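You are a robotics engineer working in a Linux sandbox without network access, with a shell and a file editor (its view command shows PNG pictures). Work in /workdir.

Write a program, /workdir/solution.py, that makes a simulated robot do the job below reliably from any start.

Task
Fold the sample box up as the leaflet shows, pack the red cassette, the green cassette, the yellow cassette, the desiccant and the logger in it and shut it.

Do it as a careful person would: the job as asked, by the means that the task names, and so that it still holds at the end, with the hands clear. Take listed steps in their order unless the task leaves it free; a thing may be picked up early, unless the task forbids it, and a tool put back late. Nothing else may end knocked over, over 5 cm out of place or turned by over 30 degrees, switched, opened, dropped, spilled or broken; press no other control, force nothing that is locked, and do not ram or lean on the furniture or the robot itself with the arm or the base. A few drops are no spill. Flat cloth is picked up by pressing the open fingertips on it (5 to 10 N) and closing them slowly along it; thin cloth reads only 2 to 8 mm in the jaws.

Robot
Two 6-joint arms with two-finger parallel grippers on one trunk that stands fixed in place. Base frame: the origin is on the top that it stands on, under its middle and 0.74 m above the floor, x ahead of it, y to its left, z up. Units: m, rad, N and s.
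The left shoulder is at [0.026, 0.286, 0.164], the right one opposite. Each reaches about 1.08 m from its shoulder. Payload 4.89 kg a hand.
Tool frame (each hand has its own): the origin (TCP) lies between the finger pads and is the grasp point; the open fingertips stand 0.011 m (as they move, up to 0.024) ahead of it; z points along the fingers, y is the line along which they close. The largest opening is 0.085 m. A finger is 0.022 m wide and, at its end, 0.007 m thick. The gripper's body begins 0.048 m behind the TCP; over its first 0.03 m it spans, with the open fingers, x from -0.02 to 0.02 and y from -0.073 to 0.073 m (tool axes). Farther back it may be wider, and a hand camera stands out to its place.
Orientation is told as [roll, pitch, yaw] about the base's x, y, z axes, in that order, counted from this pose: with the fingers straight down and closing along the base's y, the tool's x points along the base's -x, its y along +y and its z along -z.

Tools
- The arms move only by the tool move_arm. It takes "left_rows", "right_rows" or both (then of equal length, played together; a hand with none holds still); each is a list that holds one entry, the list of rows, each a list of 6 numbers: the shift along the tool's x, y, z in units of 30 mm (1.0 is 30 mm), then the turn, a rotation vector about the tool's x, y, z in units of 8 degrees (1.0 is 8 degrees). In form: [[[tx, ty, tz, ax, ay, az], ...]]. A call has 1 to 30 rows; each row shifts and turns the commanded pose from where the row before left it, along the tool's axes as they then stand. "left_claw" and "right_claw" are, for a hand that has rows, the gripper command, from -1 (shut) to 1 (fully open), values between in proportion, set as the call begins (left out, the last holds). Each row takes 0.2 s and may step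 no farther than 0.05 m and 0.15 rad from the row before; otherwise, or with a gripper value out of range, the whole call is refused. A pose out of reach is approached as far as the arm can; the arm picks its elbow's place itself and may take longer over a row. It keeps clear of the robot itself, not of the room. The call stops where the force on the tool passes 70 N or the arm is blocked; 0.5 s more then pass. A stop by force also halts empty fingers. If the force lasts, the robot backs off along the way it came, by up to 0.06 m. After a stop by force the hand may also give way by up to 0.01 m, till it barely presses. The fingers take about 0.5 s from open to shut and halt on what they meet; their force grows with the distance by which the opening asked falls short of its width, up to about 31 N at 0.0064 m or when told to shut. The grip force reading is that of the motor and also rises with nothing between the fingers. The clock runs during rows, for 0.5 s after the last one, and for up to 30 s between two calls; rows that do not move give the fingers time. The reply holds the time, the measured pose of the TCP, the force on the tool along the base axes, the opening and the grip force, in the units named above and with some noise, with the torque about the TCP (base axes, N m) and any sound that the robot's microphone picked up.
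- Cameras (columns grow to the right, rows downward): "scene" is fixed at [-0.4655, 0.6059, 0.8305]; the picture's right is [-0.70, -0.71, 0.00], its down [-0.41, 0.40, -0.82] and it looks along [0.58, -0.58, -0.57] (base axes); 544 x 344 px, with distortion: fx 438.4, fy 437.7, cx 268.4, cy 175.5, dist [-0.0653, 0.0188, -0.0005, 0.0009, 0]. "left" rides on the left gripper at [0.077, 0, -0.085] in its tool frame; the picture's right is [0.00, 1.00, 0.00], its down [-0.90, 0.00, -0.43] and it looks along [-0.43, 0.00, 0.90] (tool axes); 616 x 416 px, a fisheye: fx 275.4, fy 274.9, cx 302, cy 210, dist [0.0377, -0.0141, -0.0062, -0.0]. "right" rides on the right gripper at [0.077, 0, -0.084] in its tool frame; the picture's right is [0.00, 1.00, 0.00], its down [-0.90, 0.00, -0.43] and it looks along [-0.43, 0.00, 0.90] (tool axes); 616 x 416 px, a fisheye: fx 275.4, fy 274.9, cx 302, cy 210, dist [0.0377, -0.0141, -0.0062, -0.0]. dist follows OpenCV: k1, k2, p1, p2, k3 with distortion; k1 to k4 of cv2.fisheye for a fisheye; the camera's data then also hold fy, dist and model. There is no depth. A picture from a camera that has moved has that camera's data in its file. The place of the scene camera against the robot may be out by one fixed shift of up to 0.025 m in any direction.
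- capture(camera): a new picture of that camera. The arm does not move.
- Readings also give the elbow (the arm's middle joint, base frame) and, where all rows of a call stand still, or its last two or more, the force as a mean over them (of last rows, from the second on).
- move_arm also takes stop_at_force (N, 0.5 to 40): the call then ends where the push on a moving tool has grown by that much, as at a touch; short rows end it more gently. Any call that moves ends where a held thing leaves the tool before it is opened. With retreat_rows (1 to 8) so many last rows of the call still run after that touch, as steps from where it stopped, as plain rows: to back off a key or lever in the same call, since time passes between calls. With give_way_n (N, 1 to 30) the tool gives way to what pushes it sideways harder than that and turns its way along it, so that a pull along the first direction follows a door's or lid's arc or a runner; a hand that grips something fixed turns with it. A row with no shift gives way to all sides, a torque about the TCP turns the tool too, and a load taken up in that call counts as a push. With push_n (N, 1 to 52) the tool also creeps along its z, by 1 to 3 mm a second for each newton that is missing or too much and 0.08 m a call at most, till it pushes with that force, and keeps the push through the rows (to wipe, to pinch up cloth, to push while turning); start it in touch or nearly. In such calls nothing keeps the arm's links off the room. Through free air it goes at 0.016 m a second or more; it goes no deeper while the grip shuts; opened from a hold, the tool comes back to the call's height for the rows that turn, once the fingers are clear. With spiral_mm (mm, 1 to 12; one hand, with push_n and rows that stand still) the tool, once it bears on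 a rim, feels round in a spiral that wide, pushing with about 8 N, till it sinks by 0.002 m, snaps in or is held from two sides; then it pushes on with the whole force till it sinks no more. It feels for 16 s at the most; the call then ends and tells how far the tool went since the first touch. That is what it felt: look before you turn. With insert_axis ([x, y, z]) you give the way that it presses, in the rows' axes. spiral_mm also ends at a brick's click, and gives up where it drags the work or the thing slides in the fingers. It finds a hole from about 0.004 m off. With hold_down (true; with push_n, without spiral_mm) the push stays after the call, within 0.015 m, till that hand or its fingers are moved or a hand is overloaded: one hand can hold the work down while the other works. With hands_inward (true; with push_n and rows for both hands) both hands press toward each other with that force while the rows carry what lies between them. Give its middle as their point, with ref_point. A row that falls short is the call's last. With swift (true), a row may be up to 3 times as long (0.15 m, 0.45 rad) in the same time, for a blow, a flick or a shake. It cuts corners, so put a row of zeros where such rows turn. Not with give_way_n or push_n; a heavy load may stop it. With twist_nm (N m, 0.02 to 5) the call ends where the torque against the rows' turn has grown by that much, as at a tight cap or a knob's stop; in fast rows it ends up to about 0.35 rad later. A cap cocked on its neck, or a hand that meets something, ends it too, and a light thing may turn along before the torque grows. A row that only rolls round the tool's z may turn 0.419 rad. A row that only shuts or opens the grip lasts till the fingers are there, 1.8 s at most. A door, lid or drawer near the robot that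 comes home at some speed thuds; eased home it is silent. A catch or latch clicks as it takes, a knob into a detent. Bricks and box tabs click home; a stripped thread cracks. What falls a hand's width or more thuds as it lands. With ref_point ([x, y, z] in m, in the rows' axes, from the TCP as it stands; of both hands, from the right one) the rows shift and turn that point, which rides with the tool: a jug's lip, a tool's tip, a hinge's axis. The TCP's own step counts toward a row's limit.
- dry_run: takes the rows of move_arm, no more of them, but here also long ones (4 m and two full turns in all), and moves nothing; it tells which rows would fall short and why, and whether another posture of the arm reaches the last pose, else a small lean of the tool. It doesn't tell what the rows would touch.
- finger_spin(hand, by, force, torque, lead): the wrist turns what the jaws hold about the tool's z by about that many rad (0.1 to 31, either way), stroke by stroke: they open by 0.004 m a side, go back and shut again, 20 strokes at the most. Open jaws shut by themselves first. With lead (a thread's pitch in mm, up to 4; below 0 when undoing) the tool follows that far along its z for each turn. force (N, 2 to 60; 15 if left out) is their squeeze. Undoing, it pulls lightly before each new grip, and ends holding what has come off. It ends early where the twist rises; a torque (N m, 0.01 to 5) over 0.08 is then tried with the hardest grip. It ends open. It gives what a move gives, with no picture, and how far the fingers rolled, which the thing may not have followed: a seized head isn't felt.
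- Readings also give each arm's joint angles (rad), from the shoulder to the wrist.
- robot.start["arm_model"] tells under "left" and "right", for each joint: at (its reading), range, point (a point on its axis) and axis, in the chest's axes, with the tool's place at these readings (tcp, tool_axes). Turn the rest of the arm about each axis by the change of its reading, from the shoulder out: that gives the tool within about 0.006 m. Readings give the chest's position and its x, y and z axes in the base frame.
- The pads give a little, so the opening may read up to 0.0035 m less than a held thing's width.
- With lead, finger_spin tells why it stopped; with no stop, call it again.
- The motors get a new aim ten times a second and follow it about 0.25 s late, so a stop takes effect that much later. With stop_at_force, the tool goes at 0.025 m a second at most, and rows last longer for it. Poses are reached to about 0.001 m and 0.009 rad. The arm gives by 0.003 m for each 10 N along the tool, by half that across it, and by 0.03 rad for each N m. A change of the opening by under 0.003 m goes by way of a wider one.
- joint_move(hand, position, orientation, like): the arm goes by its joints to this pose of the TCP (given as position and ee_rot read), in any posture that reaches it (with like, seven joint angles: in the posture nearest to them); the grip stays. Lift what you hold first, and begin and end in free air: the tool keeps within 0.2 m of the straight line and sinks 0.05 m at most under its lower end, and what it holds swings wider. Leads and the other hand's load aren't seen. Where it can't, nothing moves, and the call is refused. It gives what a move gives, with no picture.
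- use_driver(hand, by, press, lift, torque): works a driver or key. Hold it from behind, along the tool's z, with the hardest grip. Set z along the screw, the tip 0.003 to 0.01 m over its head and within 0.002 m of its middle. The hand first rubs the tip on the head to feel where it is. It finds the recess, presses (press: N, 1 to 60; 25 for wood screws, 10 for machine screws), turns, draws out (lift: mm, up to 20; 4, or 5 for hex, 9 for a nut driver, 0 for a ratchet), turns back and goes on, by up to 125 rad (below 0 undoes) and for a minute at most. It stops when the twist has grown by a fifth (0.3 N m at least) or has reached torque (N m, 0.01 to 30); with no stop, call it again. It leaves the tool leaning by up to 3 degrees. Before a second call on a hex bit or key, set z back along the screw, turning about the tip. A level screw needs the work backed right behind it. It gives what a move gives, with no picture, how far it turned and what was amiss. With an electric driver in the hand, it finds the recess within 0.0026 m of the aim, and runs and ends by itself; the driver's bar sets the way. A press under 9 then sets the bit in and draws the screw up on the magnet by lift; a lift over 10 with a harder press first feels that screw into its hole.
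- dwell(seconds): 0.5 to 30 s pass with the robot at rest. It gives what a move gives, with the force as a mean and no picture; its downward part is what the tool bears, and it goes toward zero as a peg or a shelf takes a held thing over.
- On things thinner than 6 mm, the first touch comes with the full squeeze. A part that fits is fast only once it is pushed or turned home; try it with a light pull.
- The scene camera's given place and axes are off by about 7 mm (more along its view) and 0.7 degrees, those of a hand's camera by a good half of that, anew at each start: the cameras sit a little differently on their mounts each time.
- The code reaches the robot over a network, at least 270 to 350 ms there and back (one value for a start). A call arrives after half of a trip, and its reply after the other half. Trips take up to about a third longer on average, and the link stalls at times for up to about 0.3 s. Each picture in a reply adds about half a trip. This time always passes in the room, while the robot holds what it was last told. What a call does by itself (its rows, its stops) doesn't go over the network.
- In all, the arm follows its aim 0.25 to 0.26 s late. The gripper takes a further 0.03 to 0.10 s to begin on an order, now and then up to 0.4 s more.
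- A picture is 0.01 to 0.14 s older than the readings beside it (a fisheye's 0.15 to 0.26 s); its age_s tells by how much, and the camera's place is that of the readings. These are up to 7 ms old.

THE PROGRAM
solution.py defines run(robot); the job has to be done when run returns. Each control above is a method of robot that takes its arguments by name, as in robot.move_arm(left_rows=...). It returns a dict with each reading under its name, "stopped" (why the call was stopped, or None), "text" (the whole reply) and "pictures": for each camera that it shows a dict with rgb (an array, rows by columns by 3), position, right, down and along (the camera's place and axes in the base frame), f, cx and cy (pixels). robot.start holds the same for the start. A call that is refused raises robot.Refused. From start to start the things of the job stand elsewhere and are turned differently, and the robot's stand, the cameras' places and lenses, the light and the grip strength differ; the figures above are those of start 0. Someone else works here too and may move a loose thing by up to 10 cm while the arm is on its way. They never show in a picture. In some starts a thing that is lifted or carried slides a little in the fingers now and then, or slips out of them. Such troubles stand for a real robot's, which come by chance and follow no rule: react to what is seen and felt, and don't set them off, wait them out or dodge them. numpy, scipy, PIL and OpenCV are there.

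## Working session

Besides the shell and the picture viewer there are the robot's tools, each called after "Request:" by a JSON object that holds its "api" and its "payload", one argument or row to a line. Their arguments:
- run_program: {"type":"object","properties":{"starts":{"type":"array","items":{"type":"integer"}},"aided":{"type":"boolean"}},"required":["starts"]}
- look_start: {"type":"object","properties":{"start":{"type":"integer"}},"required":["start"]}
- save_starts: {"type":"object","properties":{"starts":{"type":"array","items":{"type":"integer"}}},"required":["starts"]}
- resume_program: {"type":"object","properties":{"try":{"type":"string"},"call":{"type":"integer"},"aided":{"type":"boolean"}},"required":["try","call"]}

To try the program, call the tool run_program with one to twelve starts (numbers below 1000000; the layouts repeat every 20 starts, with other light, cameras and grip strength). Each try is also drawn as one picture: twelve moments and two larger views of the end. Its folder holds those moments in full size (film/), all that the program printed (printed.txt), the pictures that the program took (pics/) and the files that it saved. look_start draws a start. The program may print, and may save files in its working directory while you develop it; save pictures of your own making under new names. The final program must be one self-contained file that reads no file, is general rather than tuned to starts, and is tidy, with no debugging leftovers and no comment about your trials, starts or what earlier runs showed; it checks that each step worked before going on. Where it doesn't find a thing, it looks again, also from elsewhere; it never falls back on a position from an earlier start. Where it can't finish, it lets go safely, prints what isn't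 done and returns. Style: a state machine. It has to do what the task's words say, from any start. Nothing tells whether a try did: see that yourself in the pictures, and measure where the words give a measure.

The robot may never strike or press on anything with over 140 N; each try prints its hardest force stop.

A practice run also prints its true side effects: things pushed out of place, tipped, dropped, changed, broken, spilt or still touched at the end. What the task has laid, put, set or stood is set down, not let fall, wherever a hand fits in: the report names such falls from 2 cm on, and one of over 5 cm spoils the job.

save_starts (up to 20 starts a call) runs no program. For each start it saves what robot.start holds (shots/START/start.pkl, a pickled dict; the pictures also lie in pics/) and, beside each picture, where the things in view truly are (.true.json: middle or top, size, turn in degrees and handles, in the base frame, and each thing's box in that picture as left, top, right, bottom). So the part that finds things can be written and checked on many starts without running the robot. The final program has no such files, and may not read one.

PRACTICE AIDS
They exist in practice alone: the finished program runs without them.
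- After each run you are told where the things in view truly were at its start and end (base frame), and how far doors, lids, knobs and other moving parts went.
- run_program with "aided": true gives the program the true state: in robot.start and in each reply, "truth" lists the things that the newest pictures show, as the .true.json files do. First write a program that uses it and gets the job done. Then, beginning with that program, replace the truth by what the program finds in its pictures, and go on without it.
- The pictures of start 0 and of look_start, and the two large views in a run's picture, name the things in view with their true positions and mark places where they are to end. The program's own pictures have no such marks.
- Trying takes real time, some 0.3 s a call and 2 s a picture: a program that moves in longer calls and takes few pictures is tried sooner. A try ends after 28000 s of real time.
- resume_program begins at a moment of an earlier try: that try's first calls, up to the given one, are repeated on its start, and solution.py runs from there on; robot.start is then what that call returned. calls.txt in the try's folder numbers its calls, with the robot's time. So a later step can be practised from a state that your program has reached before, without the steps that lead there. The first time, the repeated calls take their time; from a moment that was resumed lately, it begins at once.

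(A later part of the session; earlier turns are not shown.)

```bash
cd /workdir && ls && ls runs | tail -5 && cat solution.py && cat dev/lib.py dev/core.py
```

```text
dev
last.sh
pics
runs
shots
solution.py
start0
v
056_start11
057_start11
058_start11
059_start11
060_start11
import sys; sys.path.insert(0,'/workdir/dev')
from steps import *
def run(robot):
    b=Bot(robot); b.op={'left':0.0,'right':0.0}; b.cap('scene'); b.locate(); b.rep('left')
    h='right'; R=att(-90,0,-15); off=corner(R,np.array([0,-1.,0])); off[1]=0
    X=0.025
    b.go('left',flappt(b,28,30,0.035,X)); b.go('left',flappt(b,28,68,0.029,X),step=0.004,still=1); b.rep('left')
    b.by(h,[0,-0.015,0.015],step=0.005); b.rep(h,'off')
    b.go(h,b.at(h,[X,-0.11,0.1],R,off),b.at(h,[X,-0.11,0.04],R,off)); b.go(h,b.at(h,[X,-0.0875,0.04],R,off),step=0.004,still=1); b.rep(h,'back',off)
    for be,ph in ((28,78),(28,88),(28,96),(28,104),(24,104),(20,104),(16,104),(13,104),(11,104)):
        b.go('left',flappt(b,be,ph,0.029 if be>20 else 0.029-(20-be)*0.001,X),step=0.004,still=1); b.rep('left',f'{be} {ph}')
        if np.linalg.norm(b.force('left'))>10: return
    b.cap('left'); b.rep(h)
    Rl=att(90,18,10)
    b.go('left',b.at('left',[X,0.11,0.075],Rl),step=0.005); b.rep('left','away')
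    b.go('left',b.at('left',[X,0.11,0.125],Rl),b.at('left',[X,0.06,0.125],Rl),step=0.02); b.rep('left','above')
    for z in (0.085,0.075,0.065,0.058,0.054,0.051):
        b.go('left',b.at('left',[X,0.06,z+0.003],Rl),step=0.006,still=1); b.rep('left',f'z{z}')
        if b.force('left')[2]>10: break
    b.dwell(3); b.by(h,[0,-0.02,0],step=0.005); b.rep(h,'off')
    b.by('left',[0,0,0.01],step=0.003); b.rep('left'); b.by('left',[0,0,0.05],step=0.005); b.rep('left')
    b.dwell(30); b.cap('left'); b.cap('scene'); b.rep('left')
import numpy as np, os, sys, pickle, json
from scipy.spatial.transform import Rotation as Rot
from PIL import Image
import cv2
np.set_printoptions(precision=4,suppress=True,linewidth=160)
R0=np.diag([-1.,1.,-1.])
def rpy(r,p,y): return Rot.from_euler('xyz',[r,p,y]).as_matrix()@R0
def rotv(v): return Rot.from_rotvec(np.array(v,float)).as_matrix()
def unit(v):
    v=np.array(v,float); return v/np.linalg.norm(v)
def frame(z,y):
    z=unit(z); y=np.array(y,float); y=unit(y-z*(y@z)); return np.column_stack([np.cross(y,z),y,z])
class B:
    def __init__(s,robot):
        s.r=robot; s.last=robot.start; s.sync(); s.n=0
    def sync(s,hands=('left','right')):
        if not hasattr(s,'cmd'): s.cmd={}
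        for h in hands: s.cmd[h]=s.pose(h)
    def pose(s,h): return (np.array(s.last[h+'_position']),rpy(*s.last[h+'_ee_rot']))
    def rows(s,h,p,R,step=0.04,ang=0.13):
        p0,Ra=s.cmd[h]
        rv=Rot.from_matrix(Ra.T@R).as_rotvec()
        n=int(max(1,np.ceil(np.linalg.norm(p-p0)/step),np.ceil(np.linalg.norm(rv)/ang)))
        out=[];Rc=Ra
        for i in range(n):
            out.append([float(v) for v in list(Rc.T@(p-p0)/n/0.03)+list(rv/n/np.radians(8))])
            Rc=Rc@rotv(rv/n)
        return out
    def show(s,h,tag=''):
        r=s.last
        extra=[l for l in r['text'].split('\n') if not l.startswith(('t:','left_','right_','chest','left joints allow','right joints allow'))]
        print(tag,h,'t',r['t'],r[h+'_position'],r[h+'_ee_rot'],'F',r[h+'_force'],'op',r[h+'_opening'],'q',r[h+'_joint angles'],r['stopped'],extra)
    def go(s,h,p,R,step=0.04,**k):
        rows=s.rows(h,np.array(p,float),R,step)
        for i in range(0,len(rows),30):
            r=s.r.move_arm(**{h+'_rows':[rows[i:i+30]]},**k)
        s.last=r
        s.cmd[h]=(np.array(p,float),R)
        if r['stopped'] or 'out of reach' in r['text']: s.sync([h])
        s.show(h)
        return r
    def cap(s,cam,name=None):
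        r=s.r.capture(camera=cam)
        s.n+=1
        pickle.dump({k:v for k,v in r.items()},open(f'cap_{name or s.n}.pkl','wb'))
        return r
def project(pic,P):
    P=np.atleast_2d(P)-np.array(pic['position'])
    x=P@np.array(pic['right']);y=P@np.array(pic['down']);z=P@np.array(pic['along'])
    d=pic['dist']
    if pic['model']=='fisheye':
        r=np.hypot(x,y)+1e-12; th=np.arctan2(r,z); t2=th*th
        k=th*(1+t2*(d[0]+t2*(d[1]+t2*(d[2]+t2*d[3]))))/r
        u,v=x*k,y*k
    else:
        a,b=x/z,y/z; r2=a*a+b*b; k=1+r2*(d[0]+r2*(d[1]+r2*d[4]))
        u=a*k+2*d[2]*a*b+d[3]*(r2+2*a*a); v=b*k+d[2]*(r2+2*b*b)+2*d[3]*a*b
    return np.column_stack([u*pic['f']+pic['cx'],v*pic['fy']+pic['cy']])
def ortho(pic,o,ex,ey,W,H,res):
    """picture of the plane through o; columns along ex, rows along ey, centred on o"""
    u,v=np.meshgrid((np.arange(W)-W/2)*res,(np.arange(H)-H/2)*res)
    P=np.array(o)+u.reshape(-1,1)*np.array(ex)+v.reshape(-1,1)*np.array(ey)
    m=project(pic,P).reshape(H,W,2).astype(np.float32)
    return cv2.remap(np.ascontiguousarray(pic['rgb']),m[...,0],m[...,1],cv2.INTER_CUBIC)

def truth(r):
    return {t['name'].replace('sample box ',''):t for t in r.get('truth') or []}
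def angs(r):
    T=truth(r); s=''
    if 'sample box' in T: t=T['sample box']; s=f"B({t['centre'][0]*1000:.0f},{t['centre'][1]*1000:.0f},{t['yaw']%360-180:.0f}{',tilt%s'%t['tilt'] if t['tilt'] else ''}) "
    ab=lambda n:''.join(w[0] for w in n.split()).upper() if ' ' in n else n
    return s+' '.join(f"{n}={t['now']}" if False else f"{SHORT.get(n,n)}={t['now']:.0f}" for n,t in sorted(T.items()) if 'now' in t and abs(t['now'])>=0.8)
SHORT={'left side':'LS','right side':'RS','left front ear':'LFE','right front ear':'RFE','left back ear':'LBE','right back ear':'RBE','front wall':'FW','wall top':'WT','inner wall':'IW','back wall':'BW','lid':'LID','lid flap':'FLAP','left lid wing':'LW','right lid wing':'RW'}
def Rz(a): return rotv([0,0,a])
def Rx(a): return rotv([a,0,0])
def Ry(a): return rotv([0,a,0])
rad=np.radians

def tipz(op):
    """fingertip ahead of the TCP for an opening"""
    y=0.037-(0.085-op)/2
    return 0.011+np.sqrt(0.05745**2-y*y)-0.04395
def claw(op): return float(np.clip(op/0.085*2-1,-1,1))
class B2(B):
    quiet=False
    def show(s,h,tag=''):
        if s.quiet: return
        r=s.last
        extra=[l[:130] for l in r['text'].split('\n') if not l.startswith(('t:','left_','right_','chest','left joints allow','right joints allow','head pan'))]
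        ex=' '.join(extra).replace('the force on the tool changed by as much as was asked','TOUCH').split('; the commanded')[0].replace('stopped in row','stop').replace(' (right hand)','').replace(' (left hand)','')
        log(tag,h[0],' '.join(f'{v*1000:.1f}' for v in r[h+'_position']),'F',*r[h+'_force'],f"op{r[h+'_opening']*1000:.1f}",ex,'|',angs(r))
    def path(s,tag='',step=0.04,ang=0.13,still=0,**kw):
        P={h:kw.pop(h) for h in ('left','right') if h in kw}
        rows={h:[] for h in P}
        n=len(next(iter(P.values())))
        for i in range(n):
            m=1
            for h in P:
                p,R=P[h][i]; p0,Ra=s.cmd[h]
                m=max(m,np.ceil(np.linalg.norm(np.array(p)-p0)/step-1e-6),np.ceil(Rot.from_matrix(Ra.T@R).magnitude()/ang))
            m=int(m)
            for h in P:
                p,R=P[h][i]; p=np.array(p,float); p0,Ra=s.cmd[h]
                rv=Rot.from_matrix(Ra.T@R).as_rotvec()/m; Rc=Ra
                for k in range(m):
                    rows[h].append([float(v) for v in list(Rc.T@(p-p0)/m/0.03)+list(rv/np.radians(8))]); Rc=Rc@rotv(rv)
                s.cmd[h]=(p,R)
        for h in P: rows[h]+=[[0.]*6]*still
        N=len(rows[next(iter(P))])
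        for i in range(0,N,30):
            r=s.last=s.r.move_arm(**{h+'_rows':[rows[h][i:i+30]] for h in P},**kw)
            if r['stopped'] or 'out of reach' in r['text'] or 'push_n' in kw:
                s.sync(list(P))
                if r['stopped']: break
        for h in P: s.show(h,tag)
        return r
    def go(s,h,p,R=None,tag='',**k):
        return s.path(tag,**{h:[(p,s.cmd[h][1] if R is None else R)]},**k)
    def by(s,h,d,tag='',**k):
        return s.go(h,s.cmd[h][0]+np.array(d),None,tag,**k)
    def grip(s,h,op,n=3):
        return s.path('grip',**{h:[s.cmd[h]],h+'_claw':claw(op)},still=n-1)

def log(*a):
    with open('log.txt','a') as f: print(*a,file=f)
def box(r):
    t=truth(r)['sample box']; return np.array(t['centre'][:2]+[0]),rad(t['yaw']+180)
import numpy as np, pickle, cv2
from scipy.spatial.transform import Rotation as Rot
from lib import log, truth, angs, project, ortho, rotv, unit, Rx, Ry, Rz, rad, rpy, tipz, claw, SHORT
HANDS=('left','right')
def att(yaw_cam, lx=0., ly=0.):
    """tool pointing down, camera toward azimuth yaw_cam (deg), body leaning toward +x by lx, +y by ly (deg)"""
    return rotv([-rad(ly),rad(lx),0])@rpy(0,0,rad(yaw_cam)-np.pi)
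class Bot:
    strict=True
    def __init__(s,robot):
        s.r=robot; s.last=robot.start; s.cmd={h:s.pose(h) for h in HANDS}; s.op={h:s.last[h+'_opening'] for h in HANDS}
        s.T={}; s.note(s.last); s.n=0; s.c=np.zeros(3); s.a=0.
    def note(s,r):
        s.T.update(truth(r))
    def pose(s,h): return (np.array(s.last[h+'_position']),rpy(*s.last[h+'_ee_rot']))
    def force(s,h): return Rz(-s.a)@np.array(s.last[h+'_force'])
    def locate(s):
        T=truth(s.last)
        if 'sample box' not in T: log('box not in truth'); return
        t=T['sample box']; a=rad(t['yaw']+180); a=(a+np.pi)%(2*np.pi)-np.pi
        loc={'left side':(0.0815,0),'right side':(-0.0815,0),'front wall':(0,0.0865),'back wall':(0,-0.0865)}
        A=[(0,0)];Bp=[t['centre'][:2]]
        for n,l in loc.items():
            if n in T: A.append(l);Bp.append(T[n]['pivot'][:2])
        A=np.array(A,float);Bp=np.array(Bp)
        if len(A)>=4:
            a0=A-A.mean(0);b0=Bp-Bp.mean(0)
            a2=np.arctan2((a0[:,0]*b0[:,1]-a0[:,1]*b0[:,0]).sum(),(a0*b0).sum()); a=(a+a2)/2
        c=(Bp-A@Rz(a)[:2,:2].T).mean(0)
        s.c=np.array([c[0],c[1],0]); s.a=a
    def at(s,h,P,R,off=(0,0,0),op=None):
        """pose with the fingertip point (plus off, tool axes) at P; box frame"""
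        op=s.op[h] if op is None else op
        Rw=Rz(s.a)@R
        return s.c+Rz(s.a)@np.array(P,float)-Rw@(np.array(off,float)+[0,0,tipz(op)]),Rw
    def tip(s,h,off=(0,0,0)):
        p,R=s.pose(h); return Rz(-s.a)@(p+R@(np.array(off,float)+[0,0,tipz(max(0,min(0.085,s.last[h+'_opening'])))])-s.c)
    def rep(s,h,tag='',off=(0,0,0)):
        r=s.last
        ex=' '.join(l for l in r['text'].split('\n') if not l.startswith(('t:','left_','right_','chest','left joints allow','right joints allow','head pan','stops so far')))
        ex=ex.replace('the force on the tool changed by as much as was asked','TOUCH').split('; the commanded')[0].replace('stopped in row','stop').replace(' hand)',')').replace('out of reach, approached as far as the arm can','REACH')
        log(f'#{s.n}',tag,h[0],' '.join(f'{v*1000:.1f}' for v in s.tip(h,off)),'F',*s.force(h).round(1),f"op{r[h+"_opening"]*1000:.1f} g{r[h+"_grasp_force"]:.0f}",ex[:150],'|',angs(r))
    def move(s,step=0.04,ang=0.13,still=0,ops=None,**kw):
        P={h:list(kw.pop(h)) for h in HANDS if h in kw}
        for h,o in (ops or {}).items(): kw[h+'_claw']=claw(o); s.op[h]=o
        dense={h:[] for h in P}; cur={h:s.cmd[h] for h in P}
        for i in range(len(next(iter(P.values())))):
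            m=int(max(max(1,np.ceil(np.linalg.norm(P[h][i][0]-cur[h][0])/step-1e-6),np.ceil(Rot.from_matrix(cur[h][1].T@P[h][i][1]).magnitude()/ang)) for h in P))
            for h in P:
                (p,R),(p0,Ra)=P[h][i],cur[h]; rv=Rot.from_matrix(Ra.T@R).as_rotvec()
                dense[h]+=[(p0+(p-p0)*k/m,Ra@rotv(rv*k/m)) for k in range(1,m+1)]; cur[h]=(p,R)
        for h in P: dense[h]+=[cur[h]]*still
        N=len(dense[h]); i=0
        while i<N:
            rows={}
            for h in P:
                p0,Ra=s.cmd[h]; rows[h]=[]
                for p,R in dense[h][i:i+30]:
                    row=np.r_[Ra.T@(p-p0)/0.03,Rot.from_matrix(Ra.T@R).as_rotvec()/rad(8)]
                    rows[h].append([float(v) for v in np.round(row,7)]); p0,Ra=p,R
                s.cmd[h]=(p0,Ra)
            r=s.last=s.r.move_arm(**{h+'_rows':[rows[h]] for h in P},**kw); s.n+=1; s.note(r)
            i+=30
            if r['stopped'] or 'out of reach' in r['text']:
                for h in P: s.cmd[h]=s.pose(h)
                if r['stopped'] and 'limit' in r['stopped']: s.rep(h,'!!'); raise RuntimeError('force stop')
                if 'out of reach' in r['text'] and s.strict: s.rep(h,'!!'); raise RuntimeError('reach')
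                if r['stopped'] and 'left the tool' in r['stopped']:
                    return s.move(step,ang,still,**{h:[cur[h]] for h in P},**kw)
                if 'stop_at_force' not in kw or not r['stopped']: s.rep(h,'!!')
                return False
            if 'heard' in r['text'] or 'sound' in r['text']: s.rep(h,'sound')
        return True
    def go(s,h,*poses,op=None,**k): return s.move(**{h:poses},ops=None if op is None else {h:op},**k)
    def by(s,h,d,**k):
        p,R=s.cmd[h]; return s.go(h,(p+Rz(s.a)@np.array(d,float),R),**k)
    def grip(s,h,op,n=4): return s.go(h,s.cmd[h],op=op,still=n)
    def cap(s,cam,name=None):
        r=s.r.capture(camera=cam); s.last={**s.last,**r}; s.n+=1; s.note(r)
        pickle.dump(dict(r),open(f'cap_{name or s.n}.pkl','wb')); return r
    def dwell(s,t):
        s.last=s.r.dwell(seconds=t); s.n+=1; s.note(s.last)
    def can(s,h,*poses):
        p0,Ra=s.cmd[h]; rows=[]
        for p,R in poses:
            rows.append([float(v) for v in np.r_[Ra.T@(p-p0)/0.03,Rot.from_matrix(Ra.T@R).as_rotvec()/rad(8)]]); p0,Ra=p,R
        r=s.r.dry_run(**{h+'_rows':[rows]}); s.n+=1; s.why=r['text']
        return 'short' not in r['text']
```

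```bash
cd /workdir && cat dev/steps.py && cat last.sh dev/show.py
```

```text
from core import *
CAM={'left':90,'right':-90}; SG={'left':1,'right':-1}
OTHER={'left':'right','right':'left'}
def hold(b,h,X,Y,lx=0,ly=None,depth=0.012,z0=0.09):
    R=att(CAM[h],lx,SG[h]*14 if ly is None else ly)
    b.go(h,b.at(h,[X,Y,z0],R,op=0),op=0)
    b.go(h,b.at(h,[X,Y,0.012],R))
    b.go(h,b.at(h,[X,Y,0.005-depth],R),step=0.004,still=2); b.rep(h,'hold')
def unhold(b,h,z=0.09):
    b.by(h,[0,0,0.02],step=0.01); b.by(h,[0,0,z-b.tip(h)[2]])
def slide(b,h,P,R,goals,step=0.012):
    poses=[]
    for x,y,a1 in goals:
        c0,a0=b.c.copy(),b.a
        for t in np.linspace(0,1,5)[1:]:
            b.c=c0+(np.array([x,y,0])-c0)*t; b.a=a0+(a1-a0)*t; poses.append(b.at(h,P,R))
    b.go(h,*poses,step=step,still=1); b.rep(h,'slid')
def drag(b,h,P,R,*goals,op=0.085,depth=0.006):
    b.go(h,b.at(h,[*P,0.09],R,op=op),op=op)
    b.go(h,b.at(h,[*P,0.012],R))
    z=0.003-depth
    b.go(h,b.at(h,[*P,z],R),step=0.005,still=2)
    slide(b,h,[*P,z],R,goals)
    b.go(h,b.at(h,[*P,0.012],R),step=0.01); b.go(h,b.at(h,[*P,0.09],R)); b.locate()
def carry(b,h,P,R,*goals,z=0.028,op=0.045):
    b.go(h,b.at(h,[*P,0.09],R,op=0),op=op); b.go(h,b.at(h,[*P,z],R,op=0))
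    b.grip(h,0); b.rep(h,'pinch')
    slide(b,h,[*P,z],R,goals,0.02)
    b.grip(h,op,3); b.go(h,b.at(h,[*P,0.09],R,op=0)); b.locate(); b.rep(h,'let go')
def corner(R,d):
    """fingertip point (tool axes) that leads when the hand moves along -d"""
    ex=R.T@(-d); dn=R.T@[0,0,-1.]
    sg=lambda v:np.clip(v/0.05,-1,1)
    return np.array([0.011*sg(ex[0]+0*dn[0]) if abs(ex[0])>0.05 else 0.011*sg(dn[0]),0.007*sg(ex[1]) if abs(ex[1])>0.05 else 0.007*sg(dn[1]),0])
def edge(b,h,H,d,L,R,N,top=35,land=0.007):
    H=np.array([*H,0.]); d=np.array([*d,0.])
    at=lambda u,Z,R=R:b.at(h,H+d*u+[0,0,Z],R,corner(R,d))
    rep=lambda t:b.rep(h,t,corner(Rz(-b.a)@b.cmd[h][1],d))
    b.go(h,at(L+land,0.09),op=0); b.go(h,at(L+land,0.006))
    if land>0.008: b.go(h,at(L+land,0.002),at(L+0.007,0.002),step=0.008)
    b.go(h,at(L+0.007,-0.002),step=0.002,still=1)
    q=L-N/3500
    for i in range(4):
        b.go(h,at(q,-0.002),step=0.003,still=2); rep('edge'); F=b.force(h)@d
        if F>N-2: break
        q-=(N-F)/3500
    b.go(h,*[at(q*np.cos(rad(t)),q*np.sin(rad(t))) for t in range(0,top+1,5)],step=0.01,still=0); rep('arc')
    return at,rep
def panel(b,h,H,d,L,over,az,lx=0,ly=0,az2=None,N=15,wait=0,r=None):
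    """H hinge point (X,Y), d outward direction"""
    at,rep=edge(b,h,H,d,L,att(az,lx,ly),N,top=40)
    R=att(az if az2 is None else az2,lx,ly)
    r=r or L-0.011
    b.go(h,at(L+0.008,0.028),at(L+0.008,0.015,R),at(L+0.008,0.0025,R),step=0.015,still=1); rep('rel')
    arc=lambda t:at(r*np.cos(rad(t))+0.0015*np.sin(rad(t)),0.0015+r*np.sin(rad(t))-0.0015*np.cos(rad(t)),R)
    b.go(h,at(L-0.003,0.0025,R),*[arc(t) for t in np.linspace(25,over,int((over-25)/10)+2)],step=0.01,still=2); rep('over')
    if wait: b.dwell(wait)
    b.go(h,*[arc(t) for t in np.linspace(over,100,4)],at(0.015,r+0.005,R),at(0.02,0.09,R),step=0.015); rep('done')
def ear(b,h,sx,sy,over=170,z=0.018,r=0.042,R=None):
    R=att(CAM[h]) if R is None else R
    def at(t,n=0.011,Z=z):
        e=np.array([-sx*np.sin(rad(t)),sy*np.cos(rad(t)),0]); m=np.array([sx*np.cos(rad(t)),sy*np.sin(rad(t)),0])
        return b.at(h,np.array([sx*0.0815,sy*0.0835,Z])+r*e+n*m,R)
    b.go(h,at(0,0.035,0.09),op=0); b.go(h,at(0,0.035)); 
    b.go(h,*[at(t) for t in np.linspace(0,over,15)],step=0.012,still=5); b.rep(h,'ear')
    b.go(h,*[at(t) for t in np.linspace(over,80,5)],at(80,0.015,0.09),step=0.02); b.rep(h,'eardone')
def pol(r,t,u0=0,z0=0.0015): return (u0+r*np.cos(rad(t)),z0+r*np.sin(rad(t)))
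def front(b,h='left'):
    Y0=0.0865; L=0.1045; R=att(90,5)
    at,rep=edge(b,h,(0,Y0),(0,1),L,R,9,top=30)
    b.go(h,at(0.078,0.055),at(0.069,0.055),step=0.008,still=2); rep('up')
    R=att(0,5)
    b.go(h,at(0.1,0.045),at(0.115,0.035),at(0.115,0.02,R),at(0.115,0.006,R),step=0.015); rep('rel')
    b.go(h,at(0.105,0.006,R),*[at(*pol(r,t),R) for r,t in ((0.095,15),(0.089,30),(0.086,45),(0.085,60),(0.085,75),(0.085,90),(0.085,105),(0.085,112))],step=0.01,still=2); rep('up')
    b.go(h,at(0,0.09,R),at(0.05,0.085,R),at(0.08,0.07,R),step=0.02); rep('back')
def earhold(b,h='right',depth=0.006):
    R=att(-90)
    b.go(h,b.at(h,[0,-0.0835,0.09],R,op=0.085),op=0.085); b.rep(h,'above')
    b.go(h,b.at(h,[0,-0.0835,0.056],R),step=0.008,still=1); b.rep(h,'ears')
    b.go(h,b.at(h,[0,-0.0835,0.05-depth],R),step=0.004,still=2); b.rep(h,'ears')
def roll(b,h='left',op=0.05):
    Y0=0.0865; R=att(0)
    offA=lambda op,e=0.007:R.T@[0,-(op/2+e),0]
    A=lambda u,z,op,e=0.007:b.at(h,[0,Y0+u,z],R,offA(op,e),op)
    b.go(h,A(0.07,0.06,op),op=op,still=3); b.rep(h,'open',offA(op))
    b.go(h,*[A(*pol(0.085,t),op) for t in (60,75,90)],*[A(*pol(0.037,t,-0.003,0.052),op) for t in (110,130,150,170)],step=0.01); b.rep(h,'over',offA(op))
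    for t,o in ((190,0.05),(205,0.045),(220,0.04),(235,0.032),(250,0.024),(260,0.016),(270,0.008),(270,0)):
        u,z=pol(0.034,t,-0.0075,0.052)
        b.go(h,A(u,z,max(o,0.008),0),op=o,step=0.005,still=2); b.rep(h,f'A{t}',offA(o,0))
    b.go(h,b.cmd[h],op=0.04,still=2); b.rep(h,'opened'); b.by(h,[0,0,0.08]); b.rep(h,'up')
def raise2(b,h='right',drop=0.022,t0=11):
    R=att(-90,5); d=np.array([0,-1.,0])
    at=lambda u,Z,R=R:b.at(h,np.array([0,-0.0865-u,Z]),R,corner(R,d))
    rep=lambda t:b.rep(h,t,corner(R,d))
    u,z=pol(0.2135,t0)
    b.go(h,at(u+0.012,0.2),at(u+0.012,z-drop),op=0); rep('low')
    b.go(h,at(u,z-drop),step=0.005)
    for t in (20,30,40,50,60,70,80,90,100):
        u,z=pol(0.2135,t); b.go(h,at(u,z-drop),step=0.012); rep(f'up{t}')
    return at,rep
def hold2(b,h,X,Y,R,depth=0.012,z0=0.09):
    b.go(h,b.at(h,[X,Y,z0],R,op=0),op=0)
    b.go(h,b.at(h,[X,Y,0.012],R))
    b.go(h,b.at(h,[X,Y,0.005-depth],R),step=0.004,still=2); b.rep(h,'hold')
def lift1(b,h,H,d,L,R,N,angles=((55,0.002),(62,0.008),(70,0.018),(80,0.025),(90,0.025),(94,0.025)),land=0.007):
    at,rep=edge(b,h,H,d,L,R,N,top=40,land=land)
    L=L-N/3500
    for t,dr in angles:
        b.go(h,at(*pol(L-dr,t,0,0)),step=0.012); rep(f'up{t}')
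    return at,rep
def swing(b,h='left',X=0.03,lx=12):
    R=att(90,lx); L=0.1745
    at,rep=lift1(b,h,(X,-0.0865),(0,1),L,R,10,((48,0.001),(55,0.003),(62,0.008),(70,0.016),(80,0.02),(91,0.02)))
    b.cap('scene'); rep('')
    b.go(h,*[at(*pol(L-0.018,t,0,0)) for t in (80,70,60,50,40)],at(0.17,0.09),at(0.19,0.09),step=0.012,still=1); rep('down')
    return at,rep
def lidpt(t,r=0.14,back=0.0):
    return [-0.0865-back+r*np.sin(rad(t))-0.0015*np.cos(rad(t)),0.052+r*np.cos(rad(t))+0.0015*np.sin(rad(t))]
def pinchfront(b,h='left',X=0.045):
    R=att(0,30)
    b.go(h,b.at(h,[X+0.03,0.0835,0.085],R,op=0),op=0.04); b.go(h,b.at(h,[X,0.0835,0.03],R,op=0)); b.grip(h,0); b.rep(h,'pinch')
def unpinch(b,h='left'):
    b.grip(h,0.04); p,R=b.cmd[h]; b.go(h,(p-R[:,2]*0.06,R)); b.rep(h,'unpinched')
def lidarc(b,t,drop=0.022,e=0,X=0.02,h='right'):
    R=att(-90,12); off=corner(R,np.array([0,-1.,0]))
    return b.at(h,[X,-0.0865-e-0.2135*np.cos(rad(t)),0.2135*np.sin(rad(t))-drop],R,off)
def lidpush(b,t,r=None,X=0.0,h='right'):
    f=min(t/60,1); R=att(-90,12-12*f,-15*f); off=corner(R,np.array([0,-1.,0]))
    return b.at(h,[X,*lidpt(t,r or 0.14-0.03*f)],R,off)
SLOTS={'red cassette':(-0.045,-0.033),'green cassette':(0,-0.052),'yellow cassette':(0.045,-0.033),'desiccant':(-0.04,0.03),'logger':(0.025,0.027)}
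def pack(b,h='left'):
    for n,(X,Y) in SLOTS.items():
        t=b.T[n]; c=np.array(t['centre']); w=t['size'][1]; zt=0.005 if n=='logger' else 0.014
        az=90 if n!='logger' else (t['yaw']-30)%180+30
        R=att(az); P=lambda z:(np.array([c[0],c[1],z+tipz(w)]),R)
        b.go(h,(np.r_[b.cmd[h][0][:2],0.17],b.cmd[h][1]),P(0.15),op=w+0.02); b.go(h,P(zt),step=0.025); b.grip(h,0); b.rep(h,n); b.go(h,P(0.15)); b.dwell(2); b.rep(h,'up')
        R=att(0); b.op[h]=w
        b.go(h,b.at(h,[X,Y,0.15],R),b.at(h,[X,Y,zt+0.015],R)); b.go(h,b.at(h,[X,Y,zt+0.0025],R),step=0.005,still=1); b.rep(h,'down')
        b.grip(h,w+0.008); b.by(h,[0,0,0.12])
    b.cap(h); b.locate()
    for n in SLOTS: log(n,Rz(-b.a)@(np.array(b.T[n]['centre'])-b.c),b.T[n]['tilt'])

def second(b,h,H,d,L,over,R):
    H=np.array([*H,0.]); d=np.array([*d,0.]); r=L-0.011
    at=lambda u,Z:b.at(h,H+d*u+[0,0,Z],R,corner(R,d))
    b.go(h,at(L+0.008,0.09),at(L+0.008,0.015),op=0); b.go(h,at(L+0.008,0.0025),step=0.015,still=1)
    arc=lambda t:at(r*np.cos(rad(t))+0.0015*np.sin(rad(t)),0.0015+r*np.sin(rad(t))-0.0015*np.cos(rad(t)))
    b.go(h,at(L-0.003,0.0025),*[arc(t) for t in np.linspace(25,over,int((over-25)/10)+2)],step=0.01,still=2); b.rep(h,'over')
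    b.go(h,*[arc(t) for t in np.linspace(over,60,5)],at(0.04,0.04),at(0.04,0.09),step=0.015); b.rep(h,'done')
def flappt(b,beta,phi,r=0.029,X=0.04,h='left'):
    R=att(90,18,10); off=corner(R,np.array([0,1.,0])); off[1]=0
    F=np.array([-0.0865+0.163*np.cos(rad(beta)),0.052+0.163*np.sin(rad(beta))]); a=rad(beta-phi)
    P=F+r*np.array([np.cos(a),np.sin(a)])+0.0015*np.array([-np.sin(a),np.cos(a)])
    return b.at(h,[X,*P],R,off)
def lidstage1(b,h='right',top=88,r=0.018,inn=0.001):
    R=att(-90,15); off=corner(R,np.array([0,-1.,0])); L=0.215-inn
    def at(t,e=0):
        u=(L+e)*np.cos(rad(t))-r*np.sin(rad(t)); z=(L+e)*np.sin(rad(t))+r*np.cos(rad(t))+0.0015
        return b.at(h,[0.035,-0.0865-u,z],R,off)
    b.go(h,b.at(h,[0.035,-0.35,0.1],R,off),at(2,0.045),op=0); b.go(h,at(2),step=0.008,still=1); b.rep(h,'flap',off)
    for t in range(10,top+1,13):
        b.go(h,at(t),step=0.012); b.rep(h,f's{t}',off)
    b.go(h,*[at(t) for t in range(top-10,29,-8)],at(26,0.04),step=0.012,still=2); b.rep(h,'rel',off)
#!/bin/bash
d=$(ls -d /workdir/runs/*/ | sort -V | tail -1); echo $d; cat $d/log.txt | sed "s/ \(${2:-XX}\)=-\?[0-9]*//g" | cut -c1-${1:-220}; tail -1 $d/calls.txt
import cv2,glob,numpy as np,sys,os
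d=sorted(glob.glob('/workdir/runs/*/'),key=lambda p:int(os.path.basename(p[:-1]).split('_')[0]))[-1]
a=sys.argv[1:]
if a and not a[0].lstrip('-').isdigit(): d='/workdir/runs/'+a.pop(0)+'/'
f=sorted(glob.glob(d+'pics/*.png'),key=lambda p:int(os.path.basename(p).split('_')[0]))
f=[f[int(i)] for i in a if -len(f)<=int(i)<len(f)] if a else f[-2:]
print(f)
W=900 if len(f)<=4 else 616
ims=[cv2.resize(cv2.imread(x),(W,int(W*416/616)),interpolation=cv2.INTER_CUBIC) for x in f]
n=2 if len(f)<=4 else 3
while len(ims)%n and len(ims)>1: ims.append(ims[0]*0)
cv2.imwrite('/workdir/v/b.png',np.vstack([np.hstack(ims[i:i+n]) for i in range(0,len(ims),n)]))
```

```bash
cd /workdir && ./last.sh 220 'FW\|IW\|WT\|LFE\|RFE\|LBE\|RBE\|LS\|RS'; python dev/show.py; ls v; cat runs/058_start11/solution.py
```

```text
/workdir/runs/060_start11/
#1  l 69.2 136.1 146.4 F 0.0 -0.4 -0.7 op0.1 g28 taken | B(175,110,0) BW=90 LW=88 LID=62 FLAP=59 RW=90
#3  l 24.4 92.0 109.0 F 0.1 0.3 0.6 op0.1 g28  | B(175,110,0) BW=90 LW=88 LID=62 FLAP=66 RW=90
#4 off r 0.7 -19.6 111.4 F 0.3 -0.1 -0.7 op0.1 g32  | B(175,110,0) BW=90 LW=88 LID=62 FLAP=66 RW=90
#6 back r 25.0 -86.7 38.9 F -0.5 -0.2 0.0 op0.1 g29  | B(175,111,0) BW=90 LW=88 LID=62 FLAP=69 RW=90
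#7 28 78 l 24.6 88.2 104.4 F 0.1 1.4 0.4 op0.1 g27  | B(175,111,0) BW=90 LW=88 LID=62 FLAP=80 RW=90
#8 28 88 l 24.6 84.1 102.3 F -0.6 1.4 1.0 op0.1 g27  | B(175,111,0) BW=90 LW=88 LID=62 FLAP=89 RW=90
#9 28 96 l 24.6 80.5 100.9 F 0.4 2.3 0.6 op0.1 g28  | B(175,111,0) BW=90 LW=88 LID=62 FLAP=96 RW=90
#10 28 104 l 24.4 76.4 98.5 F -0.1 2.9 1.3 op0.1 g28  | B(175,111,0) BW=90 LW=88 LID=62 FLAP=106 RW=90
#11 24 104 l 24.6 80.0 89.0 F -0.6 1.4 2.0 op0.1 g27  | B(175,111,0) BW=90 LW=88 LID=66 FLAP=104 RW=90
#12 20 104 l 25.0 82.6 77.1 F -0.6 2.7 0.2 op0.1 g27  | B(175,112,-1) BW=90 LW=88 LID=70 FLAP=104 RW=90
#13 16 104 l 25.9 83.5 70.5 F 0.4 1.4 1.0 op0.1 g29  | B(176,112,-1) BW=90 LW=88 LID=73 FLAP=104 RW=90
#14 13 104 l 26.0 84.3 64.9 F -0.5 1.9 0.3 op0.1 g29  | B(176,112,-1) BW=90 LW=88 LID=75 FLAP=104 RW=90
#15 11 104 l 25.4 85.8 61.4 F -0.1 2.8 0.7 op0.1 g29  | B(176,112,-1) BW=89 LW=88 LID=76 FLAP=101 RW=90
#16  r 25.2 -97.7 36.0 F -0.1 -1.2 0.1 op0.1 g29 taken | B(176,112,-1) BW=89 LW=88 LID=76 FLAP=101 RW=90
#17 away l 26.1 108.9 76.2 F -0.6 -0.4 -0.2 op0.1 g28  | B(174,127,1) BW=68 LW=88 LID=44 FLAP=60 RW=90
#18 above l 26.3 58.3 124.3 F -0.5 0.3 -0.5 op0.1 g27  | B(174,131,1) BW=64 LW=88 LID=43 FLAP=60 RW=90
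#19 z0.085 l 25.9 59.1 88.7 F -0.2 -0.8 0.0 op0.1 g28  | B(174,131,1) BW=64 LW=88 LID=43 FLAP=60 RW=90
#20 z0.075 l 25.6 59.0 78.4 F -0.4 0.1 0.5 op0.1 g28  | B(174,131,1) BW=64 LW=88 LID=43 FLAP=60 RW=90
#21 z0.065 l 25.8 59.7 67.6 F 0.0 -0.6 0.4 op0.1 g28  | B(174,131,1) BW=64 LW=88 LID=43 FLAP=60 RW=90
#22 z0.058 l 25.8 59.9 61.4 F 0.1 -0.2 -0.4 op0.1 g27  | B(174,131,1) BW=64 LW=88 LID=43 FLAP=60 RW=90
#23 z0.054 l 26.1 60.9 57.2 F -0.2 0.5 0.2 op0.1 g28  | B(174,131,1) BW=64 LW=88 LID=43 FLAP=60 RW=90
#24 z0.051 l 25.0 60.7 54.7 F 0.2 0.1 -0.3 op0.1 g28  | B(174,131,1) BW=64 LW=88 LID=43 FLAP=60 RW=90
#26 off r 24.3 -118.7 35.8 F -0.4 -0.4 -0.1 op0.1 g32  | B(174,131,1) BW=50 LW=88 LID=43 FLAP=60 RW=90
#27  l 25.4 60.3 63.6 F -1.4 -1.2 1.0 op0.1 g28  | B(174,131,1) BW=50 LW=88 LID=43 FLAP=60 RW=90
#28  l 26.1 59.2 115.7 F -0.2 0.7 -0.8 op0.1 g28  | B(174,131,1) BW=50 LW=88 LID=43 FLAP=60 RW=90
#31  l 26.0 59.2 115.5 F 0.7 -0.1 -0.2 op0.1 g28 taken | B(174,131,1) BW=50 LW=88 LID=43
396 770.7 s capture
['/workdir/runs/060_start11/pics/460_left.png', '/workdir/runs/060_start11/pics/461_scene.png']
a.png
all_scene_0.png
all_scene_1.png
b.png
o0.png
o1.png
o2.png
o3.png
s0.png
import sys; sys.path.insert(0,'/workdir/dev')
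from steps import *
def run(robot):
    b=Bot(robot); b.op={'left':0.0,'right':0.0}; b.cap('scene'); b.locate(); b.rep('left')
    lidstage1(b); b.cap('scene'); b.rep('right')
    b.go('right',lidarc(b,15,e=0.04,drop=0.022),lidarc(b,15,e=0.002))
    for t in (25,35,45,55,65,75,85):
        b.go('right',lidarc(b,t,drop=0.022),step=0.015); b.rep('right',f'a{t}')
    for t in (5,15,25,35):
        b.go('right',lidpush(b,t,None,0.0),step=0.01,still=1); b.rep('right',f't{t}')
        if np.linalg.norm(b.force('right'))>8: return
    unpinch(b); b.go('left',b.at('left',[0.07,0.14,0.15],att(90,18,10)),op=0); b.cap('scene'); b.rep('left')
    for t in (45,55,60,65):
        b.go('right',lidpush(b,t,None,0),step=0.01,still=1); b.rep('right',f't{t}')
    b.cap('scene'); b.locate(); b.rep('left')
```

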